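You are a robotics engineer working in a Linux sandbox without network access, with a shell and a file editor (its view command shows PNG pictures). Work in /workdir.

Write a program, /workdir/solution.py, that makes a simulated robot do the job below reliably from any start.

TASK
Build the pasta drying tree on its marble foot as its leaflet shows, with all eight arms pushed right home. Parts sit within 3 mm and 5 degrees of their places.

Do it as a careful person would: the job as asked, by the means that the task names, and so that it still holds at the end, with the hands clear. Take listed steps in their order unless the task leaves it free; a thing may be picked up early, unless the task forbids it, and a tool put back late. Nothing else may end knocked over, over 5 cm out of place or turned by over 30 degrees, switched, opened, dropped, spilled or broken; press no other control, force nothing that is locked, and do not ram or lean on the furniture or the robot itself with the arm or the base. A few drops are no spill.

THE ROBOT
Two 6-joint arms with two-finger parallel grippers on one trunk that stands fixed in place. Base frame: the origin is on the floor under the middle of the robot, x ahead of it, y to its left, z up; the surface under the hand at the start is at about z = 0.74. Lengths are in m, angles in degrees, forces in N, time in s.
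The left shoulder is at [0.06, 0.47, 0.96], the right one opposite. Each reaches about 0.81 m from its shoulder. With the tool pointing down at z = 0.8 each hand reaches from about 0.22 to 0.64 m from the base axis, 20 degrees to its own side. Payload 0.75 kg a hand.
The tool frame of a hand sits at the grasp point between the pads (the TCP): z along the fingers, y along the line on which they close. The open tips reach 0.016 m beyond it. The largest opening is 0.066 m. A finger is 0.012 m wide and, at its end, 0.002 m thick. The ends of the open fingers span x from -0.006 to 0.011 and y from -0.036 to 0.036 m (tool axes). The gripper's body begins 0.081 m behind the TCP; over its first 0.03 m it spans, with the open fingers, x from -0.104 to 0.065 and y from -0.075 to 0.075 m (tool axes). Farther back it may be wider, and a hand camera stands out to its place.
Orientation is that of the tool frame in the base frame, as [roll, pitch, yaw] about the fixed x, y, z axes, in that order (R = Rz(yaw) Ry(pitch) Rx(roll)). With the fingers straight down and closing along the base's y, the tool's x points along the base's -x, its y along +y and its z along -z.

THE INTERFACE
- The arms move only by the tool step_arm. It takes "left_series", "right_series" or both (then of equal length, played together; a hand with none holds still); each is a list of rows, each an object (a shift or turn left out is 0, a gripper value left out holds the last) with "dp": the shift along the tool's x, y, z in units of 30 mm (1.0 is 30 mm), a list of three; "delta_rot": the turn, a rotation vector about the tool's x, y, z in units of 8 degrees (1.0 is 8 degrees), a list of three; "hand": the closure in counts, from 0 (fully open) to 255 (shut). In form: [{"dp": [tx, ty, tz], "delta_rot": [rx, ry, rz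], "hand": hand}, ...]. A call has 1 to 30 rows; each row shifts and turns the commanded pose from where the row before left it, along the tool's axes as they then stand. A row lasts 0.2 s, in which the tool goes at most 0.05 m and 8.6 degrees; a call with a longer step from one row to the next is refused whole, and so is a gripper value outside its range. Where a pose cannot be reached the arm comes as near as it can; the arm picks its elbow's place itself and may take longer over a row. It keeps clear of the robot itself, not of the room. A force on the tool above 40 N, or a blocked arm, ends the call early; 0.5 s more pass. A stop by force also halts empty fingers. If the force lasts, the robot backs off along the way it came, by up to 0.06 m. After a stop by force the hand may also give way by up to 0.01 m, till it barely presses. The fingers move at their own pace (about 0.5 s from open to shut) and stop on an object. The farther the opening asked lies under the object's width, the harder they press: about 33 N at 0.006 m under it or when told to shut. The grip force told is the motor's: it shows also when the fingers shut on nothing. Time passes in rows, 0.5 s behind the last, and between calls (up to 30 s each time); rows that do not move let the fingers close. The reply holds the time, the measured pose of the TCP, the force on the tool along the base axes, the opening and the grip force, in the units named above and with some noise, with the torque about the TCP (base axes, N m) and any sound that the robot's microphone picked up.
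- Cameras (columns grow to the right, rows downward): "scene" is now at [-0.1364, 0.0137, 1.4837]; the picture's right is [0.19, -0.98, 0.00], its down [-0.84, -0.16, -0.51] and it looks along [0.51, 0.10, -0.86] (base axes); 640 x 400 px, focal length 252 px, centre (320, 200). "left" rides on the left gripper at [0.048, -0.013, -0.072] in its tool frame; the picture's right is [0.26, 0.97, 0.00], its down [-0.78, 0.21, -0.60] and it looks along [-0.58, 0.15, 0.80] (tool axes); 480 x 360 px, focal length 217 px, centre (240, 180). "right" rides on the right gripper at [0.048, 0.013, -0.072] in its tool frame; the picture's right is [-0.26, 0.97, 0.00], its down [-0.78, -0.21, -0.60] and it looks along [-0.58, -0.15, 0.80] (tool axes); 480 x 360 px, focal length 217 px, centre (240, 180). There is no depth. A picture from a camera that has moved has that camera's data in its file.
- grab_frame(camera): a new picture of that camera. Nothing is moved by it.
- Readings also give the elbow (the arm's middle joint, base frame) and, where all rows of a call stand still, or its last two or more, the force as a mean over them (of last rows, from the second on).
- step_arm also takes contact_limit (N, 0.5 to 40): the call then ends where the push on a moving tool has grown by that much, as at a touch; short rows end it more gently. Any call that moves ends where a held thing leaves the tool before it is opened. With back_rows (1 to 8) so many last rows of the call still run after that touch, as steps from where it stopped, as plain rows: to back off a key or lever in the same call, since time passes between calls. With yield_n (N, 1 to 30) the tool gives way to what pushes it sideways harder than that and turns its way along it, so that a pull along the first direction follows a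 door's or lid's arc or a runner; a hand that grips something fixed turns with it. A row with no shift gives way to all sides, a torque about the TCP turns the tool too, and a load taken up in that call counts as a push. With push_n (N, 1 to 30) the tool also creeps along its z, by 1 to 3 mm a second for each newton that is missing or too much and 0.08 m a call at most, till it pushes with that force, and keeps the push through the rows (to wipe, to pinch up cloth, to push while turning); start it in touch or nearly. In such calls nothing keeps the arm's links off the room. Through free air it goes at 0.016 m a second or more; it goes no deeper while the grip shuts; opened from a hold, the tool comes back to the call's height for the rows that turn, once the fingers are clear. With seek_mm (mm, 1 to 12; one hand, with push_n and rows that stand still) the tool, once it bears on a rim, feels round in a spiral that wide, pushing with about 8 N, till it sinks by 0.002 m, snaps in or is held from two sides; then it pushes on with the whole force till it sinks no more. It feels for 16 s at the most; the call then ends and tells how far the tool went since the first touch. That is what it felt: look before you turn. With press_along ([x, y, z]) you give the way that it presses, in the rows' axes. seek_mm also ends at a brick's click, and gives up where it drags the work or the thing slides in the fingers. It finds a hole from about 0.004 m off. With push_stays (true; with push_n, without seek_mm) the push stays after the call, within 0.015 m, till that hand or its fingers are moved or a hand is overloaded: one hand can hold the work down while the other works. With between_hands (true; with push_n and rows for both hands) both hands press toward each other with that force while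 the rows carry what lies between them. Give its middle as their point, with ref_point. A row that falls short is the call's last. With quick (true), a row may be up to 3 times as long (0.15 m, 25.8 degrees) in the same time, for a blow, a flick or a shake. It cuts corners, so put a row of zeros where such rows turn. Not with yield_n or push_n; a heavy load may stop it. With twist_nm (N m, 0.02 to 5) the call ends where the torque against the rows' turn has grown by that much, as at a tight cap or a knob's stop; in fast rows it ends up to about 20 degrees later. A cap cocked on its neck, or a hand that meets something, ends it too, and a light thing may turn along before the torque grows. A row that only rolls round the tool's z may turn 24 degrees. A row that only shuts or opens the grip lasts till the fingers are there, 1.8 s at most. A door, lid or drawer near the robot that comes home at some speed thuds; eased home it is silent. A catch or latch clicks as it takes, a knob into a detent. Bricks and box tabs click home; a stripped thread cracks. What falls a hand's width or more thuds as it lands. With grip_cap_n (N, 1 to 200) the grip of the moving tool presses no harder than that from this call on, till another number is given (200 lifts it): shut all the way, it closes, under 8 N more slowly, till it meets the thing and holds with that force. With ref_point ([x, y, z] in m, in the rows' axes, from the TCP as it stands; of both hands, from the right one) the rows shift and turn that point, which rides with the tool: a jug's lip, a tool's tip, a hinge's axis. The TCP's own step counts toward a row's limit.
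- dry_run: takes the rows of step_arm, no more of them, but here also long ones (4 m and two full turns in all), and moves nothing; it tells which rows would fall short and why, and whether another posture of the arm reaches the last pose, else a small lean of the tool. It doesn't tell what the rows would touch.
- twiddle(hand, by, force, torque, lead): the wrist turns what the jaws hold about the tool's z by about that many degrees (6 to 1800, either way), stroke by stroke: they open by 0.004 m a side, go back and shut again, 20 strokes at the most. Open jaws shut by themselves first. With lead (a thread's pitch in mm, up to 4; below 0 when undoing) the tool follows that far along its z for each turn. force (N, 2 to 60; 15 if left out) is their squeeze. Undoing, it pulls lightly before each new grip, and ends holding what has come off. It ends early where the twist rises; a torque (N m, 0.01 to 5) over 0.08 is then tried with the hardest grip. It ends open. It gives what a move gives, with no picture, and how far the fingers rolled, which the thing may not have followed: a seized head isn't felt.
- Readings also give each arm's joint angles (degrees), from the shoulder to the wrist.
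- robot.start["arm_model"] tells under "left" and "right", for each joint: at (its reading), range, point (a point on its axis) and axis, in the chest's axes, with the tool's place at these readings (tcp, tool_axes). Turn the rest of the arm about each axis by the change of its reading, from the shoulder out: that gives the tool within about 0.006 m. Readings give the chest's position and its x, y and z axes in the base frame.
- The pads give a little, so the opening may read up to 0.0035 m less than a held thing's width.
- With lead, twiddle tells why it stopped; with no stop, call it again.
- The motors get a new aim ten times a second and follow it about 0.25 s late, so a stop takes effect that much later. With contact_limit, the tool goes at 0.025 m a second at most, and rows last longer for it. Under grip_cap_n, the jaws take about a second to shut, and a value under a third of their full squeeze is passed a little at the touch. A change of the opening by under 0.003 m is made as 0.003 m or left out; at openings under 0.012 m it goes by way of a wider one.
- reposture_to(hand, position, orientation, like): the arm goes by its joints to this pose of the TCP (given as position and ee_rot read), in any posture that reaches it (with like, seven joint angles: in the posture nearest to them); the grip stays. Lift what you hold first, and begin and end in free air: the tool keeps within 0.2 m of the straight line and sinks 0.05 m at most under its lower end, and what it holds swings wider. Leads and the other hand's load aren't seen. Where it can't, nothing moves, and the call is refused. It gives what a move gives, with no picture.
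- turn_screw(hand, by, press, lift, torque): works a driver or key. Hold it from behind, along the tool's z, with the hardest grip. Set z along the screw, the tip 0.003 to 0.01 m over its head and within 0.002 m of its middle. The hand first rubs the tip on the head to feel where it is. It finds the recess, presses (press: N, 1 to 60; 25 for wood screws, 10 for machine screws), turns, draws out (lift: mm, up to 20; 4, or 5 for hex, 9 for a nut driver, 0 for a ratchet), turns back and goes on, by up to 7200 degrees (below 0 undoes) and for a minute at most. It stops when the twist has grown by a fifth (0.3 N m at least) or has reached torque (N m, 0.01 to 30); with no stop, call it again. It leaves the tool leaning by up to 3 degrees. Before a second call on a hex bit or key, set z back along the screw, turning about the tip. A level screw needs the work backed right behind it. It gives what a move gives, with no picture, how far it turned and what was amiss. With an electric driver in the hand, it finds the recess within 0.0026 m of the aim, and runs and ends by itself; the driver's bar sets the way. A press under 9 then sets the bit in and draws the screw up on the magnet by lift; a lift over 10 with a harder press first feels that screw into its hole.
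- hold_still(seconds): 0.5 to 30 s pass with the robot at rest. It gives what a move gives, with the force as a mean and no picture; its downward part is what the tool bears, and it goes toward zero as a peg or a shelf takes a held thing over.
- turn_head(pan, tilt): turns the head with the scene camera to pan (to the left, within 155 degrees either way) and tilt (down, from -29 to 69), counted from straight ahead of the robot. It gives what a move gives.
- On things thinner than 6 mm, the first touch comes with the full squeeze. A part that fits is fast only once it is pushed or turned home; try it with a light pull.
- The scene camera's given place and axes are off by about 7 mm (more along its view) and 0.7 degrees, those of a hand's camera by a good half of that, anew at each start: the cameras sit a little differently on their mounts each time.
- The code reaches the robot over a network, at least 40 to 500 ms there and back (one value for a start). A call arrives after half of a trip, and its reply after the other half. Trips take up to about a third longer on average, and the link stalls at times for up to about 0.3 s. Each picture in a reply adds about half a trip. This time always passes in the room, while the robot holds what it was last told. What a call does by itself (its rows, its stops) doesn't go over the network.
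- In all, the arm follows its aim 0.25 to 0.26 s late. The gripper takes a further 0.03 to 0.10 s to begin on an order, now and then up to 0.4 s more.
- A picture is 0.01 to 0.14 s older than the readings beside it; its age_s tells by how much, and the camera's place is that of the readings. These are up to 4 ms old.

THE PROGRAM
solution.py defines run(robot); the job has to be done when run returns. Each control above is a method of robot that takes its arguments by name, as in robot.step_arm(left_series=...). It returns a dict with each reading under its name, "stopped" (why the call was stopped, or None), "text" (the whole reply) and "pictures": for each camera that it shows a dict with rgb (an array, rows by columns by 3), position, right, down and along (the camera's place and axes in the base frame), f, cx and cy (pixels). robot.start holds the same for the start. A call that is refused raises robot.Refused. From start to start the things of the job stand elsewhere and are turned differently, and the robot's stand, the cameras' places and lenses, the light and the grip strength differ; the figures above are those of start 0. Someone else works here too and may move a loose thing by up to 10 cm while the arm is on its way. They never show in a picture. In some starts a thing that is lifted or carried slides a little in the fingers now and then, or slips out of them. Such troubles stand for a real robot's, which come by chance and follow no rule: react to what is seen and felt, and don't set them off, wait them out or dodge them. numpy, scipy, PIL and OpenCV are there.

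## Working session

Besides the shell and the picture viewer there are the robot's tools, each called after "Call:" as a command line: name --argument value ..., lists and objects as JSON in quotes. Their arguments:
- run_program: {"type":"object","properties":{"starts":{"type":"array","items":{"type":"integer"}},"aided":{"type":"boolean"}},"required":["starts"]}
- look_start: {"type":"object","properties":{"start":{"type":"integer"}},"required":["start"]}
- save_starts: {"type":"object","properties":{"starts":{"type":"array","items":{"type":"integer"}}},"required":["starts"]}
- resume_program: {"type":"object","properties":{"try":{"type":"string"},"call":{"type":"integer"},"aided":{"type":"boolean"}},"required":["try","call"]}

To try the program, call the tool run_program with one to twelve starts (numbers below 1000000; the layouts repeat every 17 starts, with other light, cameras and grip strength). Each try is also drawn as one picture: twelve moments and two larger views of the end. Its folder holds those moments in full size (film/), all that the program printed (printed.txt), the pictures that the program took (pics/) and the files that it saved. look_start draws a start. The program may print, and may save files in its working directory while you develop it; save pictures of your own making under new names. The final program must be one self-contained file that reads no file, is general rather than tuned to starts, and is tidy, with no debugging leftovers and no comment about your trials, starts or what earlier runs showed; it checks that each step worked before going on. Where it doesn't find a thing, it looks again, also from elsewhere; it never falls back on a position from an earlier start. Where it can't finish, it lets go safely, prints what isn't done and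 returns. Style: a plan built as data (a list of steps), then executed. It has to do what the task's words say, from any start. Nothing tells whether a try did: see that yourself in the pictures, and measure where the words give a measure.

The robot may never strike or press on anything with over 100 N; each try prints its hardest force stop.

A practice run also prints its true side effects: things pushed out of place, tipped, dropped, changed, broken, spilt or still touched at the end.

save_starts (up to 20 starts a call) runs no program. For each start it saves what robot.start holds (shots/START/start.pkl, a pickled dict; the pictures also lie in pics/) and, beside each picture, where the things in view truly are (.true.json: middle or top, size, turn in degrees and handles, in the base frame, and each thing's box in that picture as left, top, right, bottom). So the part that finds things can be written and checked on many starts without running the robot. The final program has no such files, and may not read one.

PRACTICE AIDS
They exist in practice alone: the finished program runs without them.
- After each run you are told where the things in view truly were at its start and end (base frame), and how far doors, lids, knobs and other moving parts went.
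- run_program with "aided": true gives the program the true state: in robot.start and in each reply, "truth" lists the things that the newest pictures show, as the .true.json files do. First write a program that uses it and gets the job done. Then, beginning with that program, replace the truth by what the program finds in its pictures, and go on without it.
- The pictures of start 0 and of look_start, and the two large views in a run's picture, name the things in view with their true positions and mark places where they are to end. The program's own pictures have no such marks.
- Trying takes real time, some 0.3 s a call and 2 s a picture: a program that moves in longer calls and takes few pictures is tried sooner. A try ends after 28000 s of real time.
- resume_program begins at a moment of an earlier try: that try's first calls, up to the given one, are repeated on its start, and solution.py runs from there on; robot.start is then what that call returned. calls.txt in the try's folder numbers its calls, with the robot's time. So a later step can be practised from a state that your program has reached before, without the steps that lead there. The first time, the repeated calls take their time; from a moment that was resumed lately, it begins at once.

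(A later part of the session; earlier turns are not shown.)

```bash
cd /workdir && cat src/45_sight.py
```

```text
# ------------------------------------------------------------------- sight

ON_TABLE = spread([5, 5, 0.1], [0.05, 0.05, 6])
TUMBLED = spread([5, 5, 6], [5, 5, 6])


def upright(T):
    """The nearest pose in which a part stands on the table."""
    return frame(about_z(heading(T[:3, 0])), [*T[:2, 3], TABLE])


class Table:
    """The free strip of table top between its front edge and the two leaflet stands."""

    def __init__(self, views):
        grid = self.grid(0.15, 0.95, -0.7, 0.7, 5 * MM)
        mask = np.any([view.on_plane(view.colour("table", self.ahead()), grid) > 0.5 for view in views], axis=0)
        mask = cv2.morphologyEx(mask.astype(np.uint8), cv2.MORPH_OPEN, np.ones((3, 3)))
        _, labels, sizes, _ = cv2.connectedComponentsWithStats(cv2.dilate(mask, np.ones((5, 45))))
        if len(sizes) < 2 or sizes[1:, 4].max() < 4000:
            raise Trouble("the table top is not to be seen")
        mask = (mask > 0) & (labels == 1 + sizes[1:, 4].argmax())
        used = mask.sum(0) > 4
        x, y = np.where(mask, grid[..., 0], np.nan)[:, used], grid[0, used, 1]
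        self.right, self.left, self.middle = y.min(), y.max(), (y.min() + y.max()) / 2
        self.front = np.percentile(np.nanmin(x, axis=0), 30)
        self.backs = [np.percentile(np.nanmax(x, axis=0)[side], 65) for side in (y > self.middle, y <= self.middle)]
        self.rack = None

    @staticmethod
    def grid(x0, x1, y0, y1, step):
        x, y = np.mgrid[x0:x1:step, y0:y1:step]
        return np.dstack([x, y, np.full_like(x, TABLE)])

    @classmethod
    def ahead(cls):
        """Points ahead of the robot, most of which lie on the table wherever it stands."""
        return cls.grid(0.3, 0.6, -0.35, 0.4, 0.01).reshape(-1, 3)

    @classmethod
    def shows_in(cls, view):
        """Whether the top's colour shows in a picture, which may be too bright for that."""
        return view.on_plane(view.colour("table", cls.ahead()) * (view.rgb[..., 1] < 252), cls.ahead()).mean() > 0.2

    def inset(self, points):
        """How far inside the strip these points lie."""
        x, y = points[..., 0], points[..., 1]
        back = np.where(y > self.middle, *self.backs)
        return np.min([x - self.front, back - x, self.left - y, y - self.right], axis=0)

    def spots(self, step, margin):
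        points = self.grid(0.17, 0.95, -0.7, 0.7, step).reshape(-1, 3)
        return points[self.inset(points) > margin]

    def on_rack(self, T):
        """Whether an arm at T lies across both rails of the rack."""
        if self.rack is None:
            return True
        local = inverse(self.rack) @ T
        return (abs(local[:2, 3]) < [0.025, 0.14]).all() and abs(local[1, 2]) < 0.12

    def clearance(self, points):
        """Distance to the top and the rack, and to the robot's own platform and the stands.

        The left stand leans toward the robot, the right one away from it.
        """
        x, y, z = points.T
        over, below = z - (TABLE + 0.27), [z - TABLE]
        if self.rack is not None:
            local = carry(inverse(self.rack), points)
            below += [np.maximum(corners[0] - local, local - corners[-1]).max(1) for corners in RACK_BLOCKS]
        beside = [np.maximum(x - 0.175, z - 0.835),
                  np.max([self.backs[0] - x, over, self.middle - 0.02 - y], axis=0),
                  np.maximum((self.backs[1] - x + 0.55 * (z - TABLE)) * 0.87, over)]
        return np.min(below), np.min(beside)


class Sight:
    """Finds parts in pictures and keeps the belief in line with them."""

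    def __init__(self):
        self.belief = Belief()
        self.room = Node(self.belief)
        self.parts = {name: Part(self.belief, name, name) for name in KINDS if name != "arm"}
        self.parts.update({f"arm {n}": Part(self.belief, f"arm {n}", "arm") for n in range(1, 9)})
        self.table = None
        self.random = np.random.default_rng(0)

    def known(self, but=()):
        return [part for part in self.parts.values() if part.parent is not None and part not in but]

    def loose(self):
        return [part for part in self.known() if part.parent is self.room]

    def blockers(self, view, part):
        """The other parts that may hide some of this one."""
        back = inverse(view.camera.world())
        ray = unit(carry(back, part.at)) if part.parent else None
        others = [(other.shape, back @ other.world()) for other in self.known([part])]
        return [(shape, T) for shape, T in others if ray is None or np.linalg.norm(np.cross(ray, T[:3, 3])) < 0.25]

    def expectation(self, view, part):
        """The part's pose in the camera's frame, its doubt, and the map from the axes of the part's parent."""
        T, G = self.belief.relative(part, view.camera)
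        axes = (inverse(view.camera.world()) @ part.parent.world())[:3, :3]
        return T, G @ self.belief.P @ G.T + spread(0.3, 0.2), np.kron(np.eye(2), axes)

    def best_fit(self, view, part, expected, doubt, poses=None):
        """The best fit within doubt of the expected pose, or near the given poses."""
        others = self.blockers(view, part)
        span = 3 * view.f * np.sqrt(doubt[0, 0] + doubt[1, 1]) / max(expected[2, 3], 0.05)
        starts = [expected]
        if poses is not None:
            starts += view.search(part.shape, poses, 10, others)[:4]
        elif span > 7:
            draws = self.random.multivariate_normal(np.zeros(6), doubt, 24)
            starts += view.search(part.shape, starts + [nudge(expected, x) for x in draws], min(span, 30), others)[:2]
        return max((view.fit(part.shape, T, expected, doubt, others) for T in starts),
                   key=lambda fit: fit.merit, default=Fit(expected))

    def absorb(self, view, part, fit):
        """Learns from a fit, allowing for edges that all lie a little off."""
        ray, distance = unit(fit.T[:3, 3]), np.linalg.norm(fit.T[:3, 3])
        floor = spread(0.15 * distance / view.f / MM, 0.2)
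        floor[:3, :3] += np.outer(ray, ray) * (0.15 * distance ** 2 / view.f / max(part.shape.radius, 0.015)) ** 2
        damp = np.linalg.inv(np.eye(6) + fit.information @ floor)
        self.belief.learn(part, view.camera, fit.T, damp @ fit.information, damp @ fit.pull)
        if part.parent is self.room:
            part.T = shift(UP * max(0, TABLE - carry(part.T, part.skin)[:, 2].min())) @ part.T

    @staticmethod
    def plausible(T, expected, doubt):
        miss = gap(T, expected)
        return miss @ np.linalg.solve(doubt, miss) < 25

    def track(self, view, part, slack=None, poses=None):
        """Measures a part about where it is believed to be, or within its slack. Returns whether it is there."""
        slack = part.slack if slack is None else slack
        expected, doubt, axes = self.expectation(view, part)
        fit = self.best_fit(view, part, expected, doubt)
        fits = view.bears_out(fit) and self.plausible(fit.T, expected, doubt)
        if poses or fit.count >= 16 and (not fits or fit.share < 0.8):
            doubt = doubt + axes @ slack @ axes.T
            wider = self.best_fit(view, part, expected, doubt, poses)
            better = wider.share > fit.share and wider.merit > 1.1 * fit.merit + 4
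            if ((better if fits else wider.merit > (view.chance - 0.37) * fit.count + 4)
                    and view.bears_out(wider, 0.08) and self.plausible(wider.T, expected, doubt)):
                part.blur(slack)
                fit, fits = wider, True
        if fits:
            self.absorb(view, part, fit)
        return fits

    def shown(self, view, part):
        """The share of the part's edges that the picture should show."""
        T = inverse(view.camera.world()) @ part.world()
        whole = len(part.shape.outline(inverse(T)[:3, 3])[0])
        return len(view.edges(part.shape, T, self.blockers(view, part))[0]) / whole

    def in_plain_view(self, view, part, within):
        return np.linalg.norm(part.at - view.camera.at) < within and self.shown(view, part) > 0.7

    def vanished(self, view, part):
        """Whether a loose part's place is in plain view and shows nothing of its colour."""
        if not self.in_plain_view(view, part, 0.3):
            return False
        body = view.cover(part.hulls(inverse(view.camera.world()))) & view.free
        return view.colour(part.kind.colour, self.table.spots(0.01, 0.01))[body].mean() < 0.1

    def reconsider(self, view, part):
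        """Tries the poses in which a loose part looks much the same. Returns by how much it was turned."""
        T, doubt, axes = self.expectation(view, part)
        doubt, others = doubt + axes @ part.axial(1, 3) @ axes.T, self.blockers(view, part)
        starts = [T, *(T @ like for like in part.kind.likenesses)]
        now, *fits = [view.fit(part.shape, start, start, doubt, others, (3, 2, 2)) for start in starts]
        best = max(fits, key=lambda fit: fit.merit, default=now)
        if best.merit <= now.merit + (0.04 if part.is_arm else 0.015) * now.count:
            return 0
        change = inverse(T) @ best.T
        turn = heading(change[:3, 0]) * (not part.is_arm)
        part.T = part.T @ frame(about_z(turn), UP * change[2, 3] * part.is_arm)
        part.blur(part.axial(2 * part.is_arm, 3))
        self.track(view, part)
        return abs(turn)

    def resting(self, part, tumbled):
        """The poses in which the part can rest at the origin: as it was laid out, or on anything after a fall."""
        if not tumbled:
            racked = [frame(about_z(yaw), UP * RACK_HEIGHT) @ LYING for yaw in range(0, 180, 3)]
            return racked if part.is_arm else [np.eye(4)]
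        corners, poses = np.vstack(part.shape.hulls), []
        for tilt, lift in product(part.kind.rests, (0, 0.024)):
            faces = (0, 45) if 0 < tilt < 180 and part.kind.first_hole is not None else (0,)
            period = 90 if tilt % 180 == 0 else 180 if part.is_arm and tilt == 90 else 360
            for face, yaw in product(faces, np.arange(0, period, min(10, 0.5 / part.shape.height))):
                R = about_z(yaw) @ about_y(tilt) @ about_z(face)
                poses.append(frame(R, UP * (lift - (corners @ R[2]).min())))
        return poses

    def candidates(self, view, part, tumbled=False, count=3):
        """The likeliest sites of a part by its colour, away from the other known parts; for each, its poses there."""
        spots, paint = self.table.spots(4 * MM, part.shape.radius - 0.04), self.paint(view, part)
        if view.camera.parent is not self.room:
            spots = spots[np.linalg.norm(spots - view.camera.at, axis=1) < 0.44]
        inner, shell = part.shape.filling(-3 * MM), part.shape.filling(8 * MM)
        paint, back, found = np.nan_to_num(paint) * view.free, inverse(view.camera.world()), []
        rests = self.resting(part, tumbled)

        def painted(points):
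            return view.sample(paint, view.pixels(carry(back, points)))

        for n, rest in enumerate(rests):
            middle = carry(rest, inner.mean(0))
            near = spots[painted(spots + middle + rest[:3, 2] * 0.008) > 0.3]
            inside, around = (painted(near[:, None] + carry(rest, points)).mean(1) for points in (inner, shell))
            pixels = view.pixels(carry(back, near + middle))
            found.append(np.c_[inside - 0.7 * around, np.full(len(near), n), near, pixels])
        found = np.vstack(found)
        found = found[np.argsort(-found[:, 0])[:(found[:, 0] > 0.25).sum()]]
        while count and len(found):
            best = shift(found[0, 2:5]) @ rests[int(found[0, 1])]
            here = view.sample(view.cover([carry(back @ best, part.shape.filling(0.012))]), found[:, 5:]) > 0
            here[0] = True
            site, found, count = found[here], found[~here], count - 1
            site = site[np.sort(np.unique(site[:, 1], return_index=True)[1])]
            yield [shift(row[2:5]) @ rests[int(row[1])] for row in site[:300]]

    def contrast(self, view, part, T):
        """How much more the part's colour shows inside its outline than around it."""
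        hulls = [carry(T, hull) for hull in part.shape.hulls]
        paint, body = self.paint(view, part), view.cover(hulls)
        valid = view.free & ~np.isnan(paint)
        inside = ~(cv2.dilate((~body).astype(np.uint8), np.ones((3, 3))) > 0) & valid
        inside &= (view.rgb[..., 1] < 245) | (paint > 0.5)  # glare hides the colour
        around = view.cover(hulls, 5) & ~view.cover(hulls, 2) & valid
        return paint[inside].mean() - paint[around].mean() if inside.any() and around.any() else 0

    def convincing(self, view, part, fit):
        """Whether a fit shows the whole part from near, on the table, and standing out by its colour."""
        whole, wooden = len(part.shape.outline(inverse(fit.T)[:3, 3])[0]), part.kind.colour == "wood"
        return (fit.share >= (0.58 if part.is_arm else 0.65) and fit.count >= (0.75 if wooden else 0.65) * whole
                and np.linalg.norm(fit.T[:3, 3]) < 0.42 and self.table.inset((view.camera.world() @ fit.T)[:3, 3]) > -0.03
                and self.contrast(view, part, fit.T) > (0.7 if wooden else 0.5))

    def paint(self, view, part):
        """How much each pixel has the part's colour; NaN on the other known parts that might be taken for it."""
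        back = inverse(view.camera.world())
        hulls = [hull for other in self.known([part]) if other.kind.colour != "white" for hull in other.hulls(back)]
        return np.where(view.cover(hulls, 1), np.nan, view.colour(part.kind.colour, self.table.spots(0.01, 0.01)))

    def likeliest(self, view, part, poses):
        """Which of these poses a fallen part has: the pose, refined, and how far it may yet be off."""
        camera, others = view.camera.world(), self.blockers(view, part)
        axes = np.kron(np.eye(2), camera[:3, :3])
        doubt = axes.T @ spread([15, 15, 8], [7, 7, 15]) @ axes
        fits = [view.fit(part.shape, T, T, doubt, others)
                for T in view.search(part.shape, inverse(camera) @ poses, 8, others)[:12]]
        fits = [fit for fit in fits if carry(camera @ fit.T, part.skin)[:, 2].min() > TABLE - 9 * MM]
        T = camera @ max(fits, key=lambda fit: fit.merit).T if fits else poses[0]
        if slope_of(T) < 10 and T[2, 3] < TABLE + 0.012:
            return upright(T), ON_TABLE
        return T, TUMBLED

    def identify(self, view, part, T, slack):
        """Looks for the part's edges at a candidate pose; if they are there, that is where it now is."""
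        before = part.parent, part.T, part.slack, self.belief.P.copy()
        was = self.expectation(view, part)[:2] if part.parent is self.room else None
        part.put(self.room, T, slack + spread([15, 15, 0], [0, 0, 40]), slack)
        expected, doubt, _ = self.expectation(view, part)
        yaws = range(-45, 45, 6) if abs(T[2, 2]) > 0.99 else (-6, -3, 0, 3, 6)
        back = inverse(view.camera.world())
        fit = self.best_fit(view, part, expected, doubt, [back @ nudge(T, np.r_[0, 0, 0, UP * a * DEG]) for a in yaws])
        seen = self.convincing(view, part, fit) and self.plausible(fit.T, expected, doubt)
        if seen and was and T[2, 2] > 0.99:
            same = [fit.T @ frame(about_z(a)) for a in range(0, 360, 90)]
            same = [T for T in same if self.plausible(T, *was)]
            if same:
                part.parent, part.T, part.slack, self.belief.P = before
                fit = fit._replace(T=same[0])
        if seen:
            self.absorb(view, part, fit)
            self.reconsider(view, part)
        else:
            part.parent, part.T, part.slack, self.belief.P = before
        return seen

    def find(self, view, part, tumbled=False):
        return any(self.identify(view, part, *(self.likeliest(view, part, poses) if tumbled else (poses[0], ON_TABLE)))
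                   for poses in self.candidates(view, part, tumbled))

    def find_arms(self, view, racked):
        """Adds the fallen arms that the picture shows to the known ones; with racked, those on the rack too."""
        lost = [part for part in self.parts.values() if part.is_arm and part.parent is None]
        for T, *_ in list(self.candidates(view, lost[0], False, len(lost) + 2)) if lost and racked else ():
            if lost and self.table.on_rack(T) and self.identify(view, lost[0], T, ON_TABLE):
                lost.pop(0)
        if lost and self.table.rack is not None:
            self.find(view, lost[0], tumbled=True)
```

Call:
run_program --starts '[1014,1015,1016,1017,1018,1019,1020,1021,1022,1023,1024,1025]' --aided false

```text
start 1014: the program ran to its end; ended at 1217 s after 607 calls; force stops 0; side effects: none; picture: runs/055_start1014/film.png
truly, at the start (base frame, m): marble foot middle [0.411, -0.083, 0.76], turned -102.0 degrees; tall column middle [0.493, 0.049, 0.812], turned 121.0 degrees; dark hub middle [0.562, 0.122, 0.765], turned 3.0 degrees; short spacer middle [0.4, 0.31, 0.767], turned 59.0 degrees; teal hub middle [0.374, 0.121, 0.765], turned -41.0 degrees; ball finial middle [0.44, 0.23, 0.766], turned -104.0 degrees; drying arm middle [0.314, -0.283, 0.761], turned 0.0 degrees; drying arm middle [0.349, -0.283, 0.761], turned 0.0 degrees; drying arm middle [0.384, -0.282, 0.761], turned 0.0 degrees; drying arm middle [0.419, -0.281, 0.761], turned 0.0 degrees; drying arm middle [0.454, -0.281, 0.761], turned 0.0 degrees; drying arm middle [0.489, -0.28, 0.761], turned 0.0 degrees; drying arm middle [0.524, -0.279, 0.761], turned 0.0 degrees; drying arm middle [0.559, -0.279, 0.761], turned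 0.0 degrees; arm rest middle [0.437, -0.281, 0.75], turned -89.0 degrees
truly, at the end (base frame, m): marble foot middle [0.419, -0.015, 0.76], turned 45.0 degrees; tall column middle [0.419, -0.015, 0.838], turned -45.0 degrees; dark hub middle [0.42, -0.015, 0.921], turned 136.0 degrees; short spacer middle [0.42, -0.015, 0.959], turned 136.0 degrees; teal hub middle [0.42, -0.015, 0.997], turned -45.0 degrees; ball finial middle [0.42, -0.015, 1.034], turned -45.0 degrees; drying arm middle [0.501, -0.012, 0.919], turned -179.0 degrees; drying arm middle [0.417, 0.066, 0.919], turned -89.0 degrees; drying arm middle [0.338, -0.018, 0.919], turned 1.0 degrees; drying arm middle [0.422, -0.097, 0.919], turned 91.0 degrees; drying arm middle [0.479, -0.071, 0.995], turned 136.0 degrees; drying arm middle [0.478, 0.042, 0.995], turned -135.0 degrees; drying arm middle [0.364, 0.043, 0.995], turned -45.0 degrees; drying arm middle [0.363, -0.072, 0.995], turned 45.0 degrees
done: find the parts
done: make room for the tree
done: bring the foot within reach
done: put the column on the foot
done: put the dark hub on the column
done: push arm 1 of 4 home in the dark hub
done: push arm 2 of 4 home in the dark hub
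done: push arm 3 of 4 home in the dark hub
done: push arm 4 of 4 home in the dark hub
done: square up the tree under the dark hub
done: put the spacer on the dark hub
done: put the teal hub on the spacer
done: push arm 1 of 4 home in the teal hub
done: push arm 2 of 4 home in the teal hub
done: push arm 3 of 4 home in the teal hub
done: push arm 4 of 4 home in the teal hub
done: square up the tree under the teal hub
done: put the finial on the teal hub

start 1015: the program ran to its end; ended at 1304 s after 681 calls; force stops 0; side effects: none; picture: runs/055_start1015/film.png
truly, at the start (base frame, m): marble foot middle [0.461, -0.118, 0.76], turned -67.0 degrees; tall column middle [0.403, 0.245, 0.812], turned 57.0 degrees; dark hub middle [0.336, 0.034, 0.765], turned -96.0 degrees; short spacer middle [0.313, 0.148, 0.767], turned 9.0 degrees; teal hub middle [0.31, -0.142, 0.765], turned -15.0 degrees; ball finial middle [0.452, 0.103, 0.766], turned -171.0 degrees; drying arm middle [0.282, -0.427, 0.761], turned 0.0 degrees; drying arm middle [0.314, -0.414, 0.761], turned 0.0 degrees; drying arm middle [0.346, -0.4, 0.761], turned 0.0 degrees; drying arm middle [0.379, -0.387, 0.761], turned 0.0 degrees; drying arm middle [0.411, -0.373, 0.761], turned 0.0 degrees; drying arm middle [0.443, -0.36, 0.761], turned 0.0 degrees; drying arm middle [0.476, -0.347, 0.761], turned 0.0 degrees; drying arm middle [0.508, -0.333, 0.761], turned 0.0 degrees; arm rest middle [0.395, -0.38, 0.75], turned -68.0 degrees
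truly, at the end (base frame, m): marble foot middle [0.389, -0.031, 0.76], turned 42.0 degrees; tall column middle [0.389, -0.031, 0.838], turned 42.0 degrees; dark hub middle [0.389, -0.032, 0.921], turned -48.0 degrees; short spacer middle [0.389, -0.032, 0.959], turned -48.0 degrees; teal hub middle [0.389, -0.032, 0.997], turned -138.0 degrees; ball finial middle [0.389, -0.032, 1.034], turned 132.0 degrees; drying arm middle [0.47, -0.034, 0.919], turned 177.0 degrees; drying arm middle [0.391, 0.05, 0.919], turned -93.0 degrees; drying arm middle [0.307, -0.029, 0.919], turned -3.0 degrees; drying arm middle [0.386, -0.113, 0.919], turned 87.0 degrees; drying arm middle [0.443, -0.093, 0.995], turned 132.0 degrees; drying arm middle [0.45, 0.022, 0.995], turned -138.0 degrees; drying arm middle [0.335, 0.029, 0.995], turned -48.0 degrees; drying arm middle [0.327, -0.085, 0.995], turned 41.0 degrees; arm rest middle [0.394, -0.38, 0.75], turned -68.0 degrees
done: find the parts
done: make room for the tree
done: bring the foot within reach
done: put the column on the foot
done: put the dark hub on the column
done: push arm 1 of 4 home in the dark hub
done: push arm 2 of 4 home in the dark hub
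done: push arm 3 of 4 home in the dark hub
done: push arm 4 of 4 home in the dark hub
done: square up the tree under the dark hub
done: put the spacer on the dark hub
done: put the teal hub on the spacer
done: push arm 1 of 4 home in the teal hub
done: push arm 2 of 4 home in the teal hub
done: push arm 3 of 4 home in the teal hub
done: push arm 4 of 4 home in the teal hub
done: square up the tree under the teal hub
done: put the finial on the teal hub

start 1016: the program ran to its end; ended at 1136 s after 582 calls; force stops 0; side effects: none; picture: runs/055_start1016/film.png
truly, at the start (base frame, m): marble foot middle [0.442, 0.049, 0.76], turned 16.0 degrees; tall column middle [0.532, 0.43, 0.812], turned 176.0 degrees; dark hub middle [0.411, 0.479, 0.765], turned 130.0 degrees; short spacer middle [0.576, 0.068, 0.767], turned 90.0 degrees; teal hub middle [0.438, 0.326, 0.765], turned 13.0 degrees; ball finial middle [0.429, 0.197, 0.766], turned 49.0 degrees; drying arm middle [0.348, -0.18, 0.761], turned 0.0 degrees; drying arm middle [0.382, -0.186, 0.761], turned 0.0 degrees; drying arm middle [0.417, -0.191, 0.761], turned 0.0 degrees; drying arm middle [0.451, -0.197, 0.761], turned 0.0 degrees; drying arm middle [0.486, -0.202, 0.761], turned 0.0 degrees; drying arm middle [0.52, -0.208, 0.761], turned 0.0 degrees; drying arm middle [0.555, -0.213, 0.761], turned 0.0 degrees; drying arm middle [0.589, -0.219, 0.761], turned 0.0 degrees; arm rest middle [0.468, -0.2, 0.75], turned -99.0 degrees
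truly, at the end (base frame, m): marble foot middle [0.444, 0.049, 0.76], turned 147.0 degrees; tall column middle [0.444, 0.049, 0.838], turned 56.0 degrees; dark hub middle [0.444, 0.049, 0.921], turned -124.0 degrees; short spacer middle [0.444, 0.049, 0.959], turned -124.0 degrees; teal hub middle [0.444, 0.049, 0.997], turned 146.0 degrees; ball finial middle [0.445, 0.049, 1.034], turned 146.0 degrees; drying arm middle [0.523, 0.066, 0.919], turned -169.0 degrees; drying arm middle [0.427, 0.129, 0.919], turned -79.0 degrees; drying arm middle [0.364, 0.032, 0.919], turned 11.0 degrees; drying arm middle [0.461, -0.031, 0.919], turned 101.0 degrees; drying arm middle [0.512, 0.004, 0.995], turned 146.0 degrees; drying arm middle [0.491, 0.116, 0.995], turned -125.0 degrees; drying arm middle [0.376, 0.093, 0.995], turned -34.0 degrees; drying arm middle [0.398, -0.018, 0.995], turned 55.0 degrees
done: find the parts
done: make room for the tree
done: bring the foot within reach
done: put the column on the foot
trouble (put the dark hub on the column): the dark hub is turned another way
done: put the dark hub on the column
done: push arm 1 of 4 home in the dark hub
done: push arm 2 of 4 home in the dark hub
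done: push arm 3 of 4 home in the dark hub
done: push arm 4 of 4 home in the dark hub
done: square up the tree under the dark hub
done: put the spacer on the dark hub
done: put the teal hub on the spacer
done: push arm 1 of 4 home in the teal hub
done: push arm 2 of 4 home in the teal hub
done: push arm 3 of 4 home in the teal hub
done: push arm 4 of 4 home in the teal hub
done: square up the tree under the teal hub
done: put the finial on the teal hub

start 1017: the program ran to its end; ended at 1169 s after 598 calls; force stops 0; side effects: none; picture: runs/055_start1017/film.png
truly, at the start (base frame, m): marble foot middle [0.543, 0.048, 0.76], turned -77.0 degrees; tall column middle [0.46, 0.29, 0.812], turned -79.0 degrees; dark hub middle [0.576, 0.351, 0.765], turned 170.0 degrees; short spacer middle [0.594, 0.256, 0.767], turned -32.0 degrees; teal hub middle [0.478, 0.194, 0.765], turned 51.0 degrees; ball finial middle [0.371, 0.295, 0.766], turned 179.0 degrees; drying arm middle [0.392, -0.176, 0.761], turned 0.0 degrees; drying arm middle [0.424, -0.19, 0.761], turned 0.0 degrees; drying arm middle [0.456, -0.204, 0.761], turned 0.0 degrees; drying arm middle [0.488, -0.218, 0.761], turned 0.0 degrees; drying arm middle [0.52, -0.232, 0.761], turned 0.0 degrees; drying arm middle [0.552, -0.246, 0.761], turned 0.0 degrees; drying arm middle [0.584, -0.26, 0.761], turned 0.0 degrees; drying arm middle [0.616, -0.274, 0.761], turned 0.0 degrees; arm rest middle [0.504, -0.225, 0.75], turned -114.0 degrees
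truly, at the end (base frame, m): marble foot middle [0.504, 0.074, 0.76], turned 57.0 degrees; tall column middle [0.504, 0.074, 0.838], turned 57.0 degrees; dark hub middle [0.504, 0.073, 0.921], turned -33.0 degrees; short spacer middle [0.505, 0.073, 0.959], turned -124.0 degrees; teal hub middle [0.505, 0.073, 0.997], turned -34.0 degrees; ball finial middle [0.505, 0.073, 1.034], turned -124.0 degrees; drying arm middle [0.586, 0.092, 0.919], turned -168.0 degrees; drying arm middle [0.486, 0.153, 0.919], turned -78.0 degrees; drying arm middle [0.425, 0.055, 0.919], turned 12.0 degrees; drying arm middle [0.523, -0.006, 0.919], turned 102.0 degrees; drying arm middle [0.571, 0.026, 0.995], turned 145.0 degrees; drying arm middle [0.552, 0.14, 0.995], turned -125.0 degrees; drying arm middle [0.438, 0.12, 0.995], turned -35.0 degrees; drying arm middle [0.459, 0.006, 0.995], turned 56.0 degrees
done: find the parts
done: make room for the tree
done: bring the foot within reach
done: put the column on the foot
trouble (put the dark hub on the column): the dark hub does not go into its fit
done: put the dark hub on the column
done: push arm 1 of 4 home in the dark hub
done: push arm 2 of 4 home in the dark hub
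done: push arm 3 of 4 home in the dark hub
done: push arm 4 of 4 home in the dark hub
done: square up the tree under the dark hub
done: put the spacer on the dark hub
done: put the teal hub on the spacer
done: push arm 1 of 4 home in the teal hub
done: push arm 2 of 4 home in the teal hub
done: push arm 3 of 4 home in the teal hub
done: push arm 4 of 4 home in the teal hub
done: square up the tree under the teal hub
done: put the finial on the teal hub

start 1018: the program ran to its end; ended at 1409 s after 597 calls; force stops 0; side effects: none; picture: runs/055_start1018/film.png
truly, at the start (base frame, m): marble foot middle [0.479, -0.098, 0.76], turned -124.0 degrees; tall column middle [0.558, 0.173, 0.812], turned 100.0 degrees; dark hub middle [0.392, 0.33, 0.765], turned 35.0 degrees; short spacer middle [0.615, 0.067, 0.767], turned 137.0 degrees; teal hub middle [0.535, 0.06, 0.765], turned 120.0 degrees; ball finial middle [0.384, 0.22, 0.766], turned -92.0 degrees; drying arm middle [0.361, -0.364, 0.761], turned 0.0 degrees; drying arm middle [0.395, -0.357, 0.761], turned 0.0 degrees; drying arm middle [0.429, -0.351, 0.761], turned 0.0 degrees; drying arm middle [0.464, -0.345, 0.761], turned 0.0 degrees; drying arm middle [0.498, -0.338, 0.761], turned 0.0 degrees; drying arm middle [0.533, -0.332, 0.761], turned 0.0 degrees; drying arm middle [0.567, -0.325, 0.761], turned 0.0 degrees; drying arm middle [0.602, -0.319, 0.761], turned 0.0 degrees; arm rest middle [0.481, -0.341, 0.75], turned -80.0 degrees; leaflet middle [0.756, -0.273, 0.873], turned -89.0 degrees
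truly, at the end (base frame, m): marble foot middle [0.425, -0.009, 0.76], turned -45.0 degrees; tall column middle [0.425, -0.009, 0.838], turned 135.0 degrees; dark hub middle [0.425, -0.009, 0.921], turned -135.0 degrees; short spacer middle [0.425, -0.009, 0.959], turned -136.0 degrees; teal hub middle [0.425, -0.009, 0.997], turned -46.0 degrees; ball finial middle [0.425, -0.009, 1.034], turned -46.0 degrees; drying arm middle [0.506, -0.008, 0.919], turned -180.0 degrees; drying arm middle [0.423, 0.072, 0.919], turned -90.0 degrees; drying arm middle [0.343, -0.011, 0.919], turned 0.0 degrees; drying arm middle [0.426, -0.091, 0.919], turned 90.0 degrees; drying arm middle [0.481, -0.069, 0.995], turned 134.0 degrees; drying arm middle [0.482, 0.048, 0.995], turned -135.0 degrees; drying arm middle [0.369, 0.049, 0.995], turned -46.0 degrees; drying arm middle [0.367, -0.066, 0.995], turned 44.0 degrees
done: find the parts
done: make room for the tree
done: bring the foot within reach
done: put the column on the foot
done: put the dark hub on the column
done: push arm 1 of 4 home in the dark hub
done: push arm 2 of 4 home in the dark hub
done: push arm 3 of 4 home in the dark hub
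done: push arm 4 of 4 home in the dark hub
done: square up the tree under the dark hub
done: put the spacer on the dark hub
done: put the teal hub on the spacer
done: push arm 1 of 4 home in the teal hub
done: push arm 2 of 4 home in the teal hub
done: push arm 3 of 4 home in the teal hub
done: push arm 4 of 4 home in the teal hub
done: square up the tree under the teal hub
done: put the finial on the teal hub

start 1019: the program ran to its end; ended at 1176 s after 604 calls; force stops 0; side effects: none; picture: runs/055_start1019/film.png
truly, at the start (base frame, m): marble foot middle [0.446, 0.03, 0.76], turned 91.0 degrees; tall column middle [0.539, 0.313, 0.812], turned -162.0 degrees; dark hub middle [0.423, 0.214, 0.765], turned 167.0 degrees; short spacer middle [0.338, 0.171, 0.767], turned 78.0 degrees; teal hub middle [0.538, 0.204, 0.765], turned 109.0 degrees; ball finial middle [0.425, 0.326, 0.766], turned 158.0 degrees; drying arm middle [0.324, -0.3, 0.761], turned 0.0 degrees; drying arm middle [0.359, -0.297, 0.761], turned 0.0 degrees; drying arm middle [0.394, -0.294, 0.761], turned 0.0 degrees; drying arm middle [0.429, -0.291, 0.761], turned 0.0 degrees; drying arm middle [0.464, -0.288, 0.761], turned 0.0 degrees; drying arm middle [0.498, -0.285, 0.761], turned 0.0 degrees; drying arm middle [0.533, -0.282, 0.761], turned 0.0 degrees; drying arm middle [0.568, -0.279, 0.761], turned 0.0 degrees; arm rest middle [0.446, -0.29, 0.75], turned -85.0 degrees; leaflet middle [0.699, -0.22, 0.873], turned -90.0 degrees
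truly, at the end (base frame, m): marble foot middle [0.435, 0.027, 0.76], turned -130.0 degrees; tall column middle [0.435, 0.027, 0.838], turned -131.0 degrees; dark hub middle [0.435, 0.027, 0.921], turned 139.0 degrees; short spacer middle [0.435, 0.027, 0.959], turned 139.0 degrees; teal hub middle [0.435, 0.027, 0.997], turned 138.0 degrees; ball finial middle [0.435, 0.027, 1.034], turned 49.0 degrees; drying arm middle [0.516, 0.035, 0.919], turned -176.0 degrees; drying arm middle [0.428, 0.108, 0.919], turned -85.0 degrees; drying arm middle [0.354, 0.019, 0.919], turned 5.0 degrees; drying arm middle [0.443, -0.054, 0.919], turned 95.0 degrees; drying arm middle [0.497, -0.027, 0.995], turned 138.0 degrees; drying arm middle [0.49, 0.087, 0.995], turned -132.0 degrees; drying arm middle [0.376, 0.082, 0.995], turned -42.0 degrees; drying arm middle [0.382, -0.034, 0.995], turned 135.0 degrees
done: find the parts
done: make room for the tree
done: bring the foot within reach
done: put the column on the foot
done: put the dark hub on the column
done: push arm 1 of 4 home in the dark hub
done: push arm 2 of 4 home in the dark hub
done: push arm 3 of 4 home in the dark hub
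done: push arm 4 of 4 home in the dark hub
done: square up the tree under the dark hub
done: put the spacer on the dark hub
done: put the teal hub on the spacer
done: push arm 1 of 4 home in the teal hub
done: push arm 2 of 4 home in the teal hub
done: push arm 3 of 4 home in the teal hub
done: push arm 4 of 4 home in the teal hub
done: square up the tree under the teal hub
done: put the finial on the teal hub

start 1020: the program ran to its end; ended at 1262 s after 567 calls; force stops 0; side effects: none; picture: runs/055_start1020/film.png
truly, at the start (base frame, m): marble foot middle [0.434, 0.022, 0.76], turned -101.0 degrees; tall column middle [0.329, 0.437, 0.812], turned -178.0 degrees; dark hub middle [0.468, 0.426, 0.765], turned -21.0 degrees; short spacer middle [0.449, 0.294, 0.767], turned -170.0 degrees; teal hub middle [0.396, 0.191, 0.765], turned -13.0 degrees; ball finial middle [0.563, 0.343, 0.766], turned -154.0 degrees; drying arm middle [0.291, -0.246, 0.761], turned 180.0 degrees; drying arm middle [0.325, -0.239, 0.761], turned 180.0 degrees; drying arm middle [0.36, -0.232, 0.761], turned 180.0 degrees; drying arm middle [0.394, -0.226, 0.761], turned 180.0 degrees; drying arm middle [0.429, -0.219, 0.761], turned 180.0 degrees; drying arm middle [0.463, -0.212, 0.761], turned 180.0 degrees; drying arm middle [0.497, -0.206, 0.761], turned 180.0 degrees; drying arm middle [0.532, -0.199, 0.761], turned 180.0 degrees; arm rest middle [0.411, -0.222, 0.75], turned -79.0 degrees; leaflet middle [0.699, -0.17, 0.873], turned -90.0 degrees
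truly, at the end (base frame, m): marble foot middle [0.435, 0.024, 0.76], turned 54.0 degrees; tall column middle [0.435, 0.024, 0.838], turned 53.0 degrees; dark hub middle [0.435, 0.024, 0.921], turned -128.0 degrees; short spacer middle [0.435, 0.024, 0.959], turned -129.0 degrees; teal hub middle [0.435, 0.024, 0.997], turned 140.0 degrees; ball finial middle [0.435, 0.024, 1.034], turned 140.0 degrees; drying arm middle [0.516, 0.036, 0.919], turned -172.0 degrees; drying arm middle [0.423, 0.104, 0.919], turned -82.0 degrees; drying arm middle [0.355, 0.011, 0.919], turned 8.0 degrees; drying arm middle [0.448, -0.057, 0.919], turned 98.0 degrees; drying arm middle [0.499, -0.028, 0.995], turned 140.0 degrees; drying arm middle [0.488, 0.086, 0.995], turned -130.0 degrees; drying arm middle [0.374, 0.077, 0.995], turned -41.0 degrees; drying arm middle [0.382, -0.038, 0.995], turned 49.0 degrees
done: find the parts
done: make room for the tree
done: bring the foot within reach
done: put the column on the foot
done: put the dark hub on the column
done: push arm 1 of 4 home in the dark hub
done: push arm 2 of 4 home in the dark hub
done: push arm 3 of 4 home in the dark hub
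done: push arm 4 of 4 home in the dark hub
done: square up the tree under the dark hub
done: put the spacer on the dark hub
done: put the teal hub on the spacer
trouble (push arm 1 of 4 home in the teal hub): the arm 6 does not go into its fit
done: push arm 1 of 4 home in the teal hub
done: push arm 2 of 4 home in the teal hub
done: push arm 3 of 4 home in the teal hub
done: push arm 4 of 4 home in the teal hub
done: square up the tree under the teal hub
done: put the finial on the teal hub

start 1021: the program ran to its end; ended at 1198 s after 591 calls; force stops 0; side effects: none; picture: runs/055_start1021/film.png
truly, at the start (base frame, m): marble foot middle [0.497, -0.041, 0.76], turned -116.0 degrees; tall column middle [0.452, 0.168, 0.812], turned 16.0 degrees; dark hub middle [0.373, 0.223, 0.765], turned 135.0 degrees; short spacer middle [0.511, 0.27, 0.767], turned -82.0 degrees; teal hub middle [0.346, -0.082, 0.765], turned 19.0 degrees; ball finial middle [0.452, 0.345, 0.766], turned 19.0 degrees; drying arm middle [0.364, -0.307, 0.761], turned 0.0 degrees; drying arm middle [0.398, -0.302, 0.761], turned 0.0 degrees; drying arm middle [0.433, -0.297, 0.761], turned 0.0 degrees; drying arm middle [0.467, -0.292, 0.761], turned 0.0 degrees; drying arm middle [0.502, -0.286, 0.761], turned 0.0 degrees; drying arm middle [0.537, -0.281, 0.761], turned 0.0 degrees; drying arm middle [0.571, -0.276, 0.761], turned 0.0 degrees; drying arm middle [0.606, -0.271, 0.761], turned 0.0 degrees; arm rest middle [0.485, -0.289, 0.75], turned -82.0 degrees; leaflet middle [0.749, -0.22, 0.873], turned -90.0 degrees
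truly, at the end (base frame, m): marble foot middle [0.422, -0.006, 0.76], turned -43.0 degrees; tall column middle [0.422, -0.006, 0.838], turned 138.0 degrees; dark hub middle [0.422, -0.006, 0.921], turned 138.0 degrees; short spacer middle [0.422, -0.006, 0.959], turned -42.0 degrees; teal hub middle [0.422, -0.006, 0.997], turned 49.0 degrees; ball finial middle [0.422, -0.006, 1.034], turned 49.0 degrees; drying arm middle [0.503, 0.0, 0.919], turned -176.0 degrees; drying arm middle [0.416, 0.075, 0.919], turned -86.0 degrees; drying arm middle [0.341, -0.013, 0.919], turned 4.0 degrees; drying arm middle [0.428, -0.088, 0.919], turned 94.0 degrees; drying arm middle [0.482, -0.061, 0.995], turned 138.0 degrees; drying arm middle [0.474, 0.056, 0.995], turned -131.0 degrees; drying arm middle [0.361, 0.048, 0.995], turned -42.0 degrees; drying arm middle [0.369, -0.067, 0.995], turned 49.0 degrees
done: find the parts
done: make room for the tree
done: bring the foot within reach
done: put the column on the foot
trouble (put the dark hub on the column): the dark hub was not seen where it should be
done: put the dark hub on the column
done: push arm 1 of 4 home in the dark hub
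done: push arm 2 of 4 home in the dark hub
done: push arm 3 of 4 home in the dark hub
done: push arm 4 of 4 home in the dark hub
done: square up the tree under the dark hub
done: put the spacer on the dark hub
done: put the teal hub on the spacer
done: push arm 1 of 4 home in the teal hub
done: push arm 2 of 4 home in the teal hub
done: push arm 3 of 4 home in the teal hub
done: push arm 4 of 4 home in the teal hub
done: square up the tree under the teal hub
done: put the finial on the teal hub

start 1022: the program ran to its end; ended at 1066 s after 556 calls; force stops 0; side effects: none; picture: runs/055_start1022/film.png
truly, at the start (base frame, m): marble foot middle [0.437, 0.084, 0.76], turned -116.0 degrees; tall column middle [0.584, 0.178, 0.812], turned -52.0 degrees; dark hub middle [0.422, 0.32, 0.765], turned 42.0 degrees; short spacer middle [0.498, 0.39, 0.767], turned -93.0 degrees; teal hub middle [0.546, 0.29, 0.765], turned 43.0 degrees; ball finial middle [0.4, 0.226, 0.766], turned 70.0 degrees; drying arm middle [0.352, -0.114, 0.761], turned 0.0 degrees; drying arm middle [0.386, -0.124, 0.761], turned 0.0 degrees; drying arm middle [0.419, -0.133, 0.761], turned 0.0 degrees; drying arm middle [0.453, -0.143, 0.761], turned 0.0 degrees; drying arm middle [0.487, -0.152, 0.761], turned 0.0 degrees; drying arm middle [0.521, -0.161, 0.761], turned 0.0 degrees; drying arm middle [0.554, -0.171, 0.761], turned 0.0 degrees; drying arm middle [0.588, -0.18, 0.761], turned 0.0 degrees; arm rest middle [0.47, -0.147, 0.75], turned -106.0 degrees
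truly, at the end (base frame, m): marble foot middle [0.439, 0.088, 0.76], turned -25.0 degrees; tall column middle [0.439, 0.088, 0.838], turned 65.0 degrees; dark hub middle [0.439, 0.089, 0.921], turned 64.0 degrees; short spacer middle [0.439, 0.089, 0.959], turned -26.0 degrees; teal hub middle [0.439, 0.089, 0.997], turned 154.0 degrees; ball finial middle [0.439, 0.089, 1.034], turned -26.0 degrees; drying arm middle [0.515, 0.117, 0.919], turned -160.0 degrees; drying arm middle [0.41, 0.165, 0.919], turned -70.0 degrees; drying arm middle [0.363, 0.06, 0.919], turned 20.0 degrees; drying arm middle [0.468, 0.012, 0.919], turned 110.0 degrees; drying arm middle [0.513, 0.055, 0.995], turned 155.0 degrees; drying arm middle [0.476, 0.161, 0.995], turned -116.0 degrees; drying arm middle [0.366, 0.125, 0.995], turned -26.0 degrees; drying arm middle [0.403, 0.016, 0.995], turned 64.0 degrees
done: find the parts
done: make room for the tree
done: bring the foot within reach
done: put the column on the foot
done: put the dark hub on the column
done: push arm 1 of 4 home in the dark hub
done: push arm 2 of 4 home in the dark hub
done: push arm 3 of 4 home in the dark hub
done: push arm 4 of 4 home in the dark hub
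done: square up the tree under the dark hub
done: put the spacer on the dark hub
done: put the teal hub on the spacer
done: push arm 1 of 4 home in the teal hub
done: push arm 2 of 4 home in the teal hub
done: push arm 3 of 4 home in the teal hub
done: push arm 4 of 4 home in the teal hub
done: square up the tree under the teal hub
done: put the finial on the teal hub

start 1023: the program ran to its end; ended at 1406 s after 643 calls; force stops 0; side effects: none; picture: runs/055_start1023/film.png
truly, at the start (base frame, m): marble foot middle [0.411, 0.025, 0.76], turned -116.0 degrees; tall column middle [0.372, 0.262, 0.812], turned -9.0 degrees; dark hub middle [0.263, 0.369, 0.765], turned 145.0 degrees; short spacer middle [0.33, 0.177, 0.767], turned 122.0 degrees; teal hub middle [0.461, 0.332, 0.765], turned 152.0 degrees; ball finial middle [0.22, 0.211, 0.766], turned 97.0 degrees; drying arm middle [0.237, -0.288, 0.761], turned 0.0 degrees; drying arm middle [0.27, -0.275, 0.761], turned 0.0 degrees; drying arm middle [0.302, -0.263, 0.761], turned 0.0 degrees; drying arm middle [0.335, -0.25, 0.761], turned 0.0 degrees; drying arm middle [0.368, -0.238, 0.761], turned 0.0 degrees; drying arm middle [0.4, -0.225, 0.761], turned 0.0 degrees; drying arm middle [0.433, -0.213, 0.761], turned 0.0 degrees; drying arm middle [0.466, -0.2, 0.761], turned 0.0 degrees; arm rest middle [0.351, -0.244, 0.75], turned -69.0 degrees; leaflet middle [0.638, -0.175, 0.873], turned -92.0 degrees
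truly, at the end (base frame, m): marble foot middle [0.356, 0.03, 0.76], turned -45.0 degrees; tall column middle [0.356, 0.03, 0.838], turned 44.0 degrees; dark hub middle [0.356, 0.03, 0.921], turned 134.0 degrees; short spacer middle [0.356, 0.03, 0.959], turned 45.0 degrees; teal hub middle [0.356, 0.03, 0.997], turned -134.0 degrees; ball finial middle [0.356, 0.03, 1.034], turned 45.0 degrees; drying arm middle [0.438, 0.031, 0.919], turned 180.0 degrees; drying arm middle [0.355, 0.112, 0.919], turned -90.0 degrees; drying arm middle [0.275, 0.029, 0.919], turned 0.0 degrees; drying arm middle [0.357, -0.051, 0.919], turned 90.0 degrees; drying arm middle [0.414, -0.027, 0.995], turned 135.0 degrees; drying arm middle [0.414, 0.087, 0.995], turned -135.0 degrees; drying arm middle [0.299, 0.088, 0.995], turned -45.0 degrees; drying arm middle [0.299, -0.027, 0.995], turned 45.0 degrees; arm rest middle [0.35, -0.244, 0.75], turned -70.0 degrees
done: find the parts
done: make room for the tree
done: bring the foot within reach
done: put the column on the foot
trouble (put the dark hub on the column): the dark hub was not seen where it should be
done: put the dark hub on the column
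done: push arm 1 of 4 home in the dark hub
done: push arm 2 of 4 home in the dark hub
done: push arm 3 of 4 home in the dark hub
done: push arm 4 of 4 home in the dark hub
done: square up the tree under the dark hub
done: put the spacer on the dark hub
done: put the teal hub on the spacer
done: push arm 1 of 4 home in the teal hub
trouble (push arm 2 of 4 home in the teal hub): the arm 2 is not quite home
done: push arm 2 of 4 home in the teal hub
trouble (push arm 3 of 4 home in the teal hub): the arm 3 does not go into its fit
done: push arm 3 of 4 home in the teal hub
done: push arm 4 of 4 home in the teal hub
done: square up the tree under the teal hub
done: put the finial on the teal hub

start 1024: the program ran to its end; ended at 1277 s after 617 calls; force stops 0; side effects: none; picture: runs/055_start1024/film.png
truly, at the start (base frame, m): marble foot middle [0.485, -0.086, 0.76], turned -107.0 degrees; tall column middle [0.397, 0.189, 0.812], turned 42.0 degrees; dark hub middle [0.495, 0.241, 0.765], turned -64.0 degrees; short spacer middle [0.434, 0.36, 0.767], turned 117.0 degrees; teal hub middle [0.438, 0.073, 0.765], turned 178.0 degrees; ball finial middle [0.336, 0.049, 0.766], turned 24.0 degrees; drying arm middle [0.359, -0.309, 0.761], turned 0.0 degrees; drying arm middle [0.394, -0.309, 0.761], turned 0.0 degrees; drying arm middle [0.429, -0.308, 0.761], turned 0.0 degrees; drying arm middle [0.464, -0.307, 0.761], turned 0.0 degrees; drying arm middle [0.499, -0.306, 0.761], turned 0.0 degrees; drying arm middle [0.534, -0.305, 0.761], turned 0.0 degrees; drying arm middle [0.569, -0.305, 0.761], turned 0.0 degrees; drying arm middle [0.604, -0.304, 0.761], turned 0.0 degrees; arm rest middle [0.481, -0.307, 0.75], turned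 -89.0 degrees; leaflet middle [0.749, -0.22, 0.873], turned -90.0 degrees
truly, at the end (base frame, m): marble foot middle [0.427, -0.002, 0.76], turned -43.0 degrees; tall column middle [0.427, -0.002, 0.838], turned 47.0 degrees; dark hub middle [0.427, -0.002, 0.921], turned -42.0 degrees; short spacer middle [0.427, -0.002, 0.959], turned 138.0 degrees; teal hub middle [0.427, -0.003, 0.997], turned -43.0 degrees; ball finial middle [0.428, -0.003, 1.034], turned 48.0 degrees; drying arm middle [0.508, 0.004, 0.919], turned -176.0 degrees; drying arm middle [0.421, 0.079, 0.919], turned -86.0 degrees; drying arm middle [0.346, -0.009, 0.919], turned 4.0 degrees; drying arm middle [0.434, -0.084, 0.919], turned 94.0 degrees; drying arm middle [0.486, -0.058, 0.995], turned 137.0 degrees; drying arm middle [0.484, 0.056, 0.995], turned -133.0 degrees; drying arm middle [0.369, 0.054, 0.995], turned -43.0 degrees; drying arm middle [0.372, -0.062, 0.995], turned 47.0 degrees
done: find the parts
done: make room for the tree
done: bring the foot within reach
done: put the column on the foot
done: put the dark hub on the column
done: push arm 1 of 4 home in the dark hub
done: push arm 2 of 4 home in the dark hub
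done: push arm 3 of 4 home in the dark hub
done: push arm 4 of 4 home in the dark hub
done: square up the tree under the dark hub
done: put the spacer on the dark hub
done: put the teal hub on the spacer
done: push arm 1 of 4 home in the teal hub
done: push arm 2 of 4 home in the teal hub
trouble (push arm 3 of 4 home in the teal hub): the arm 6 does not go into its fit
done: push arm 3 of 4 home in the teal hub
done: push arm 4 of 4 home in the teal hub
done: square up the tree under the teal hub
done: put the finial on the teal hub

start 1025: the program ran to its end; ended at 1460 s after 750 calls; force stops 0; side effects: none; picture: runs/055_start1025/film.png
truly, at the start (base frame, m): marble foot middle [0.421, -0.003, 0.76], turned 179.0 degrees; tall column middle [0.567, -0.003, 0.812], turned -67.0 degrees; dark hub middle [0.427, 0.343, 0.765], turned -118.0 degrees; short spacer middle [0.302, 0.192, 0.767], turned 3.0 degrees; teal hub middle [0.452, 0.211, 0.765], turned -26.0 degrees; ball finial middle [0.297, 0.299, 0.766], turned 116.0 degrees; drying arm middle [0.301, -0.182, 0.761], turned 0.0 degrees; drying arm middle [0.336, -0.183, 0.761], turned 0.0 degrees; drying arm middle [0.371, -0.185, 0.761], turned 0.0 degrees; drying arm middle [0.406, -0.187, 0.761], turned 0.0 degrees; drying arm middle [0.441, -0.189, 0.761], turned 0.0 degrees; drying arm middle [0.476, -0.191, 0.761], turned 0.0 degrees; drying arm middle [0.511, -0.192, 0.761], turned 0.0 degrees; drying arm middle [0.546, -0.194, 0.761], turned 0.0 degrees; arm rest middle [0.424, -0.188, 0.75], turned -93.0 degrees
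truly, at the end (base frame, m): marble foot middle [0.366, 0.037, 0.76], turned -45.0 degrees; tall column middle [0.366, 0.037, 0.838], turned 134.0 degrees; dark hub middle [0.366, 0.037, 0.921], turned -135.0 degrees; short spacer middle [0.366, 0.037, 0.959], turned -135.0 degrees; teal hub middle [0.366, 0.037, 0.997], turned 45.0 degrees; ball finial middle [0.366, 0.037, 1.034], turned 44.0 degrees; drying arm middle [0.448, 0.038, 0.919], turned -180.0 degrees; drying arm middle [0.365, 0.118, 0.919], turned -90.0 degrees; drying arm middle [0.285, 0.035, 0.919], turned 0.0 degrees; drying arm middle [0.368, -0.045, 0.919], turned 90.0 degrees; drying arm middle [0.422, -0.022, 0.995], turned 134.0 degrees; drying arm middle [0.425, 0.093, 0.995], turned -136.0 degrees; drying arm middle [0.311, 0.096, 0.995], turned -46.0 degrees; drying arm middle [0.308, -0.02, 0.995], turned 44.0 degrees
done: find the parts
done: make room for the tree
done: bring the foot within reach
trouble (put the column on the foot): the column could not be taken as it lay
done: put the column on the foot
trouble (put the dark hub on the column): the dark hub slipped in the left hand
done: put the dark hub on the column
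done: push arm 1 of 4 home in the dark hub
done: push arm 2 of 4 home in the dark hub
trouble (push arm 3 of 4 home in the dark hub): the arm 3 does not go into its fit
trouble (push arm 3 of 4 home in the dark hub): the arm 3 is not quite home
done: push arm 3 of 4 home in the dark hub
done: push arm 4 of 4 home in the dark hub
done: square up the tree under the dark hub
done: put the spacer on the dark hub
done: put the teal hub on the spacer
trouble (push arm 1 of 4 home in the teal hub): the arm 4 does not go into its fit
trouble (push arm 1 of 4 home in the teal hub): the arm 4 does not go into its fit
done: push arm 1 of 4 home in the teal hub
trouble (push arm 2 of 4 home in the teal hub): the arm 2 is not seen to lie right in the right hand
done: push arm 2 of 4 home in the teal hub
done: push arm 3 of 4 home in the teal hub
done: push arm 4 of 4 home in the teal hub
done: square up the tree under the teal hub
done: put the finial on the teal hub
```

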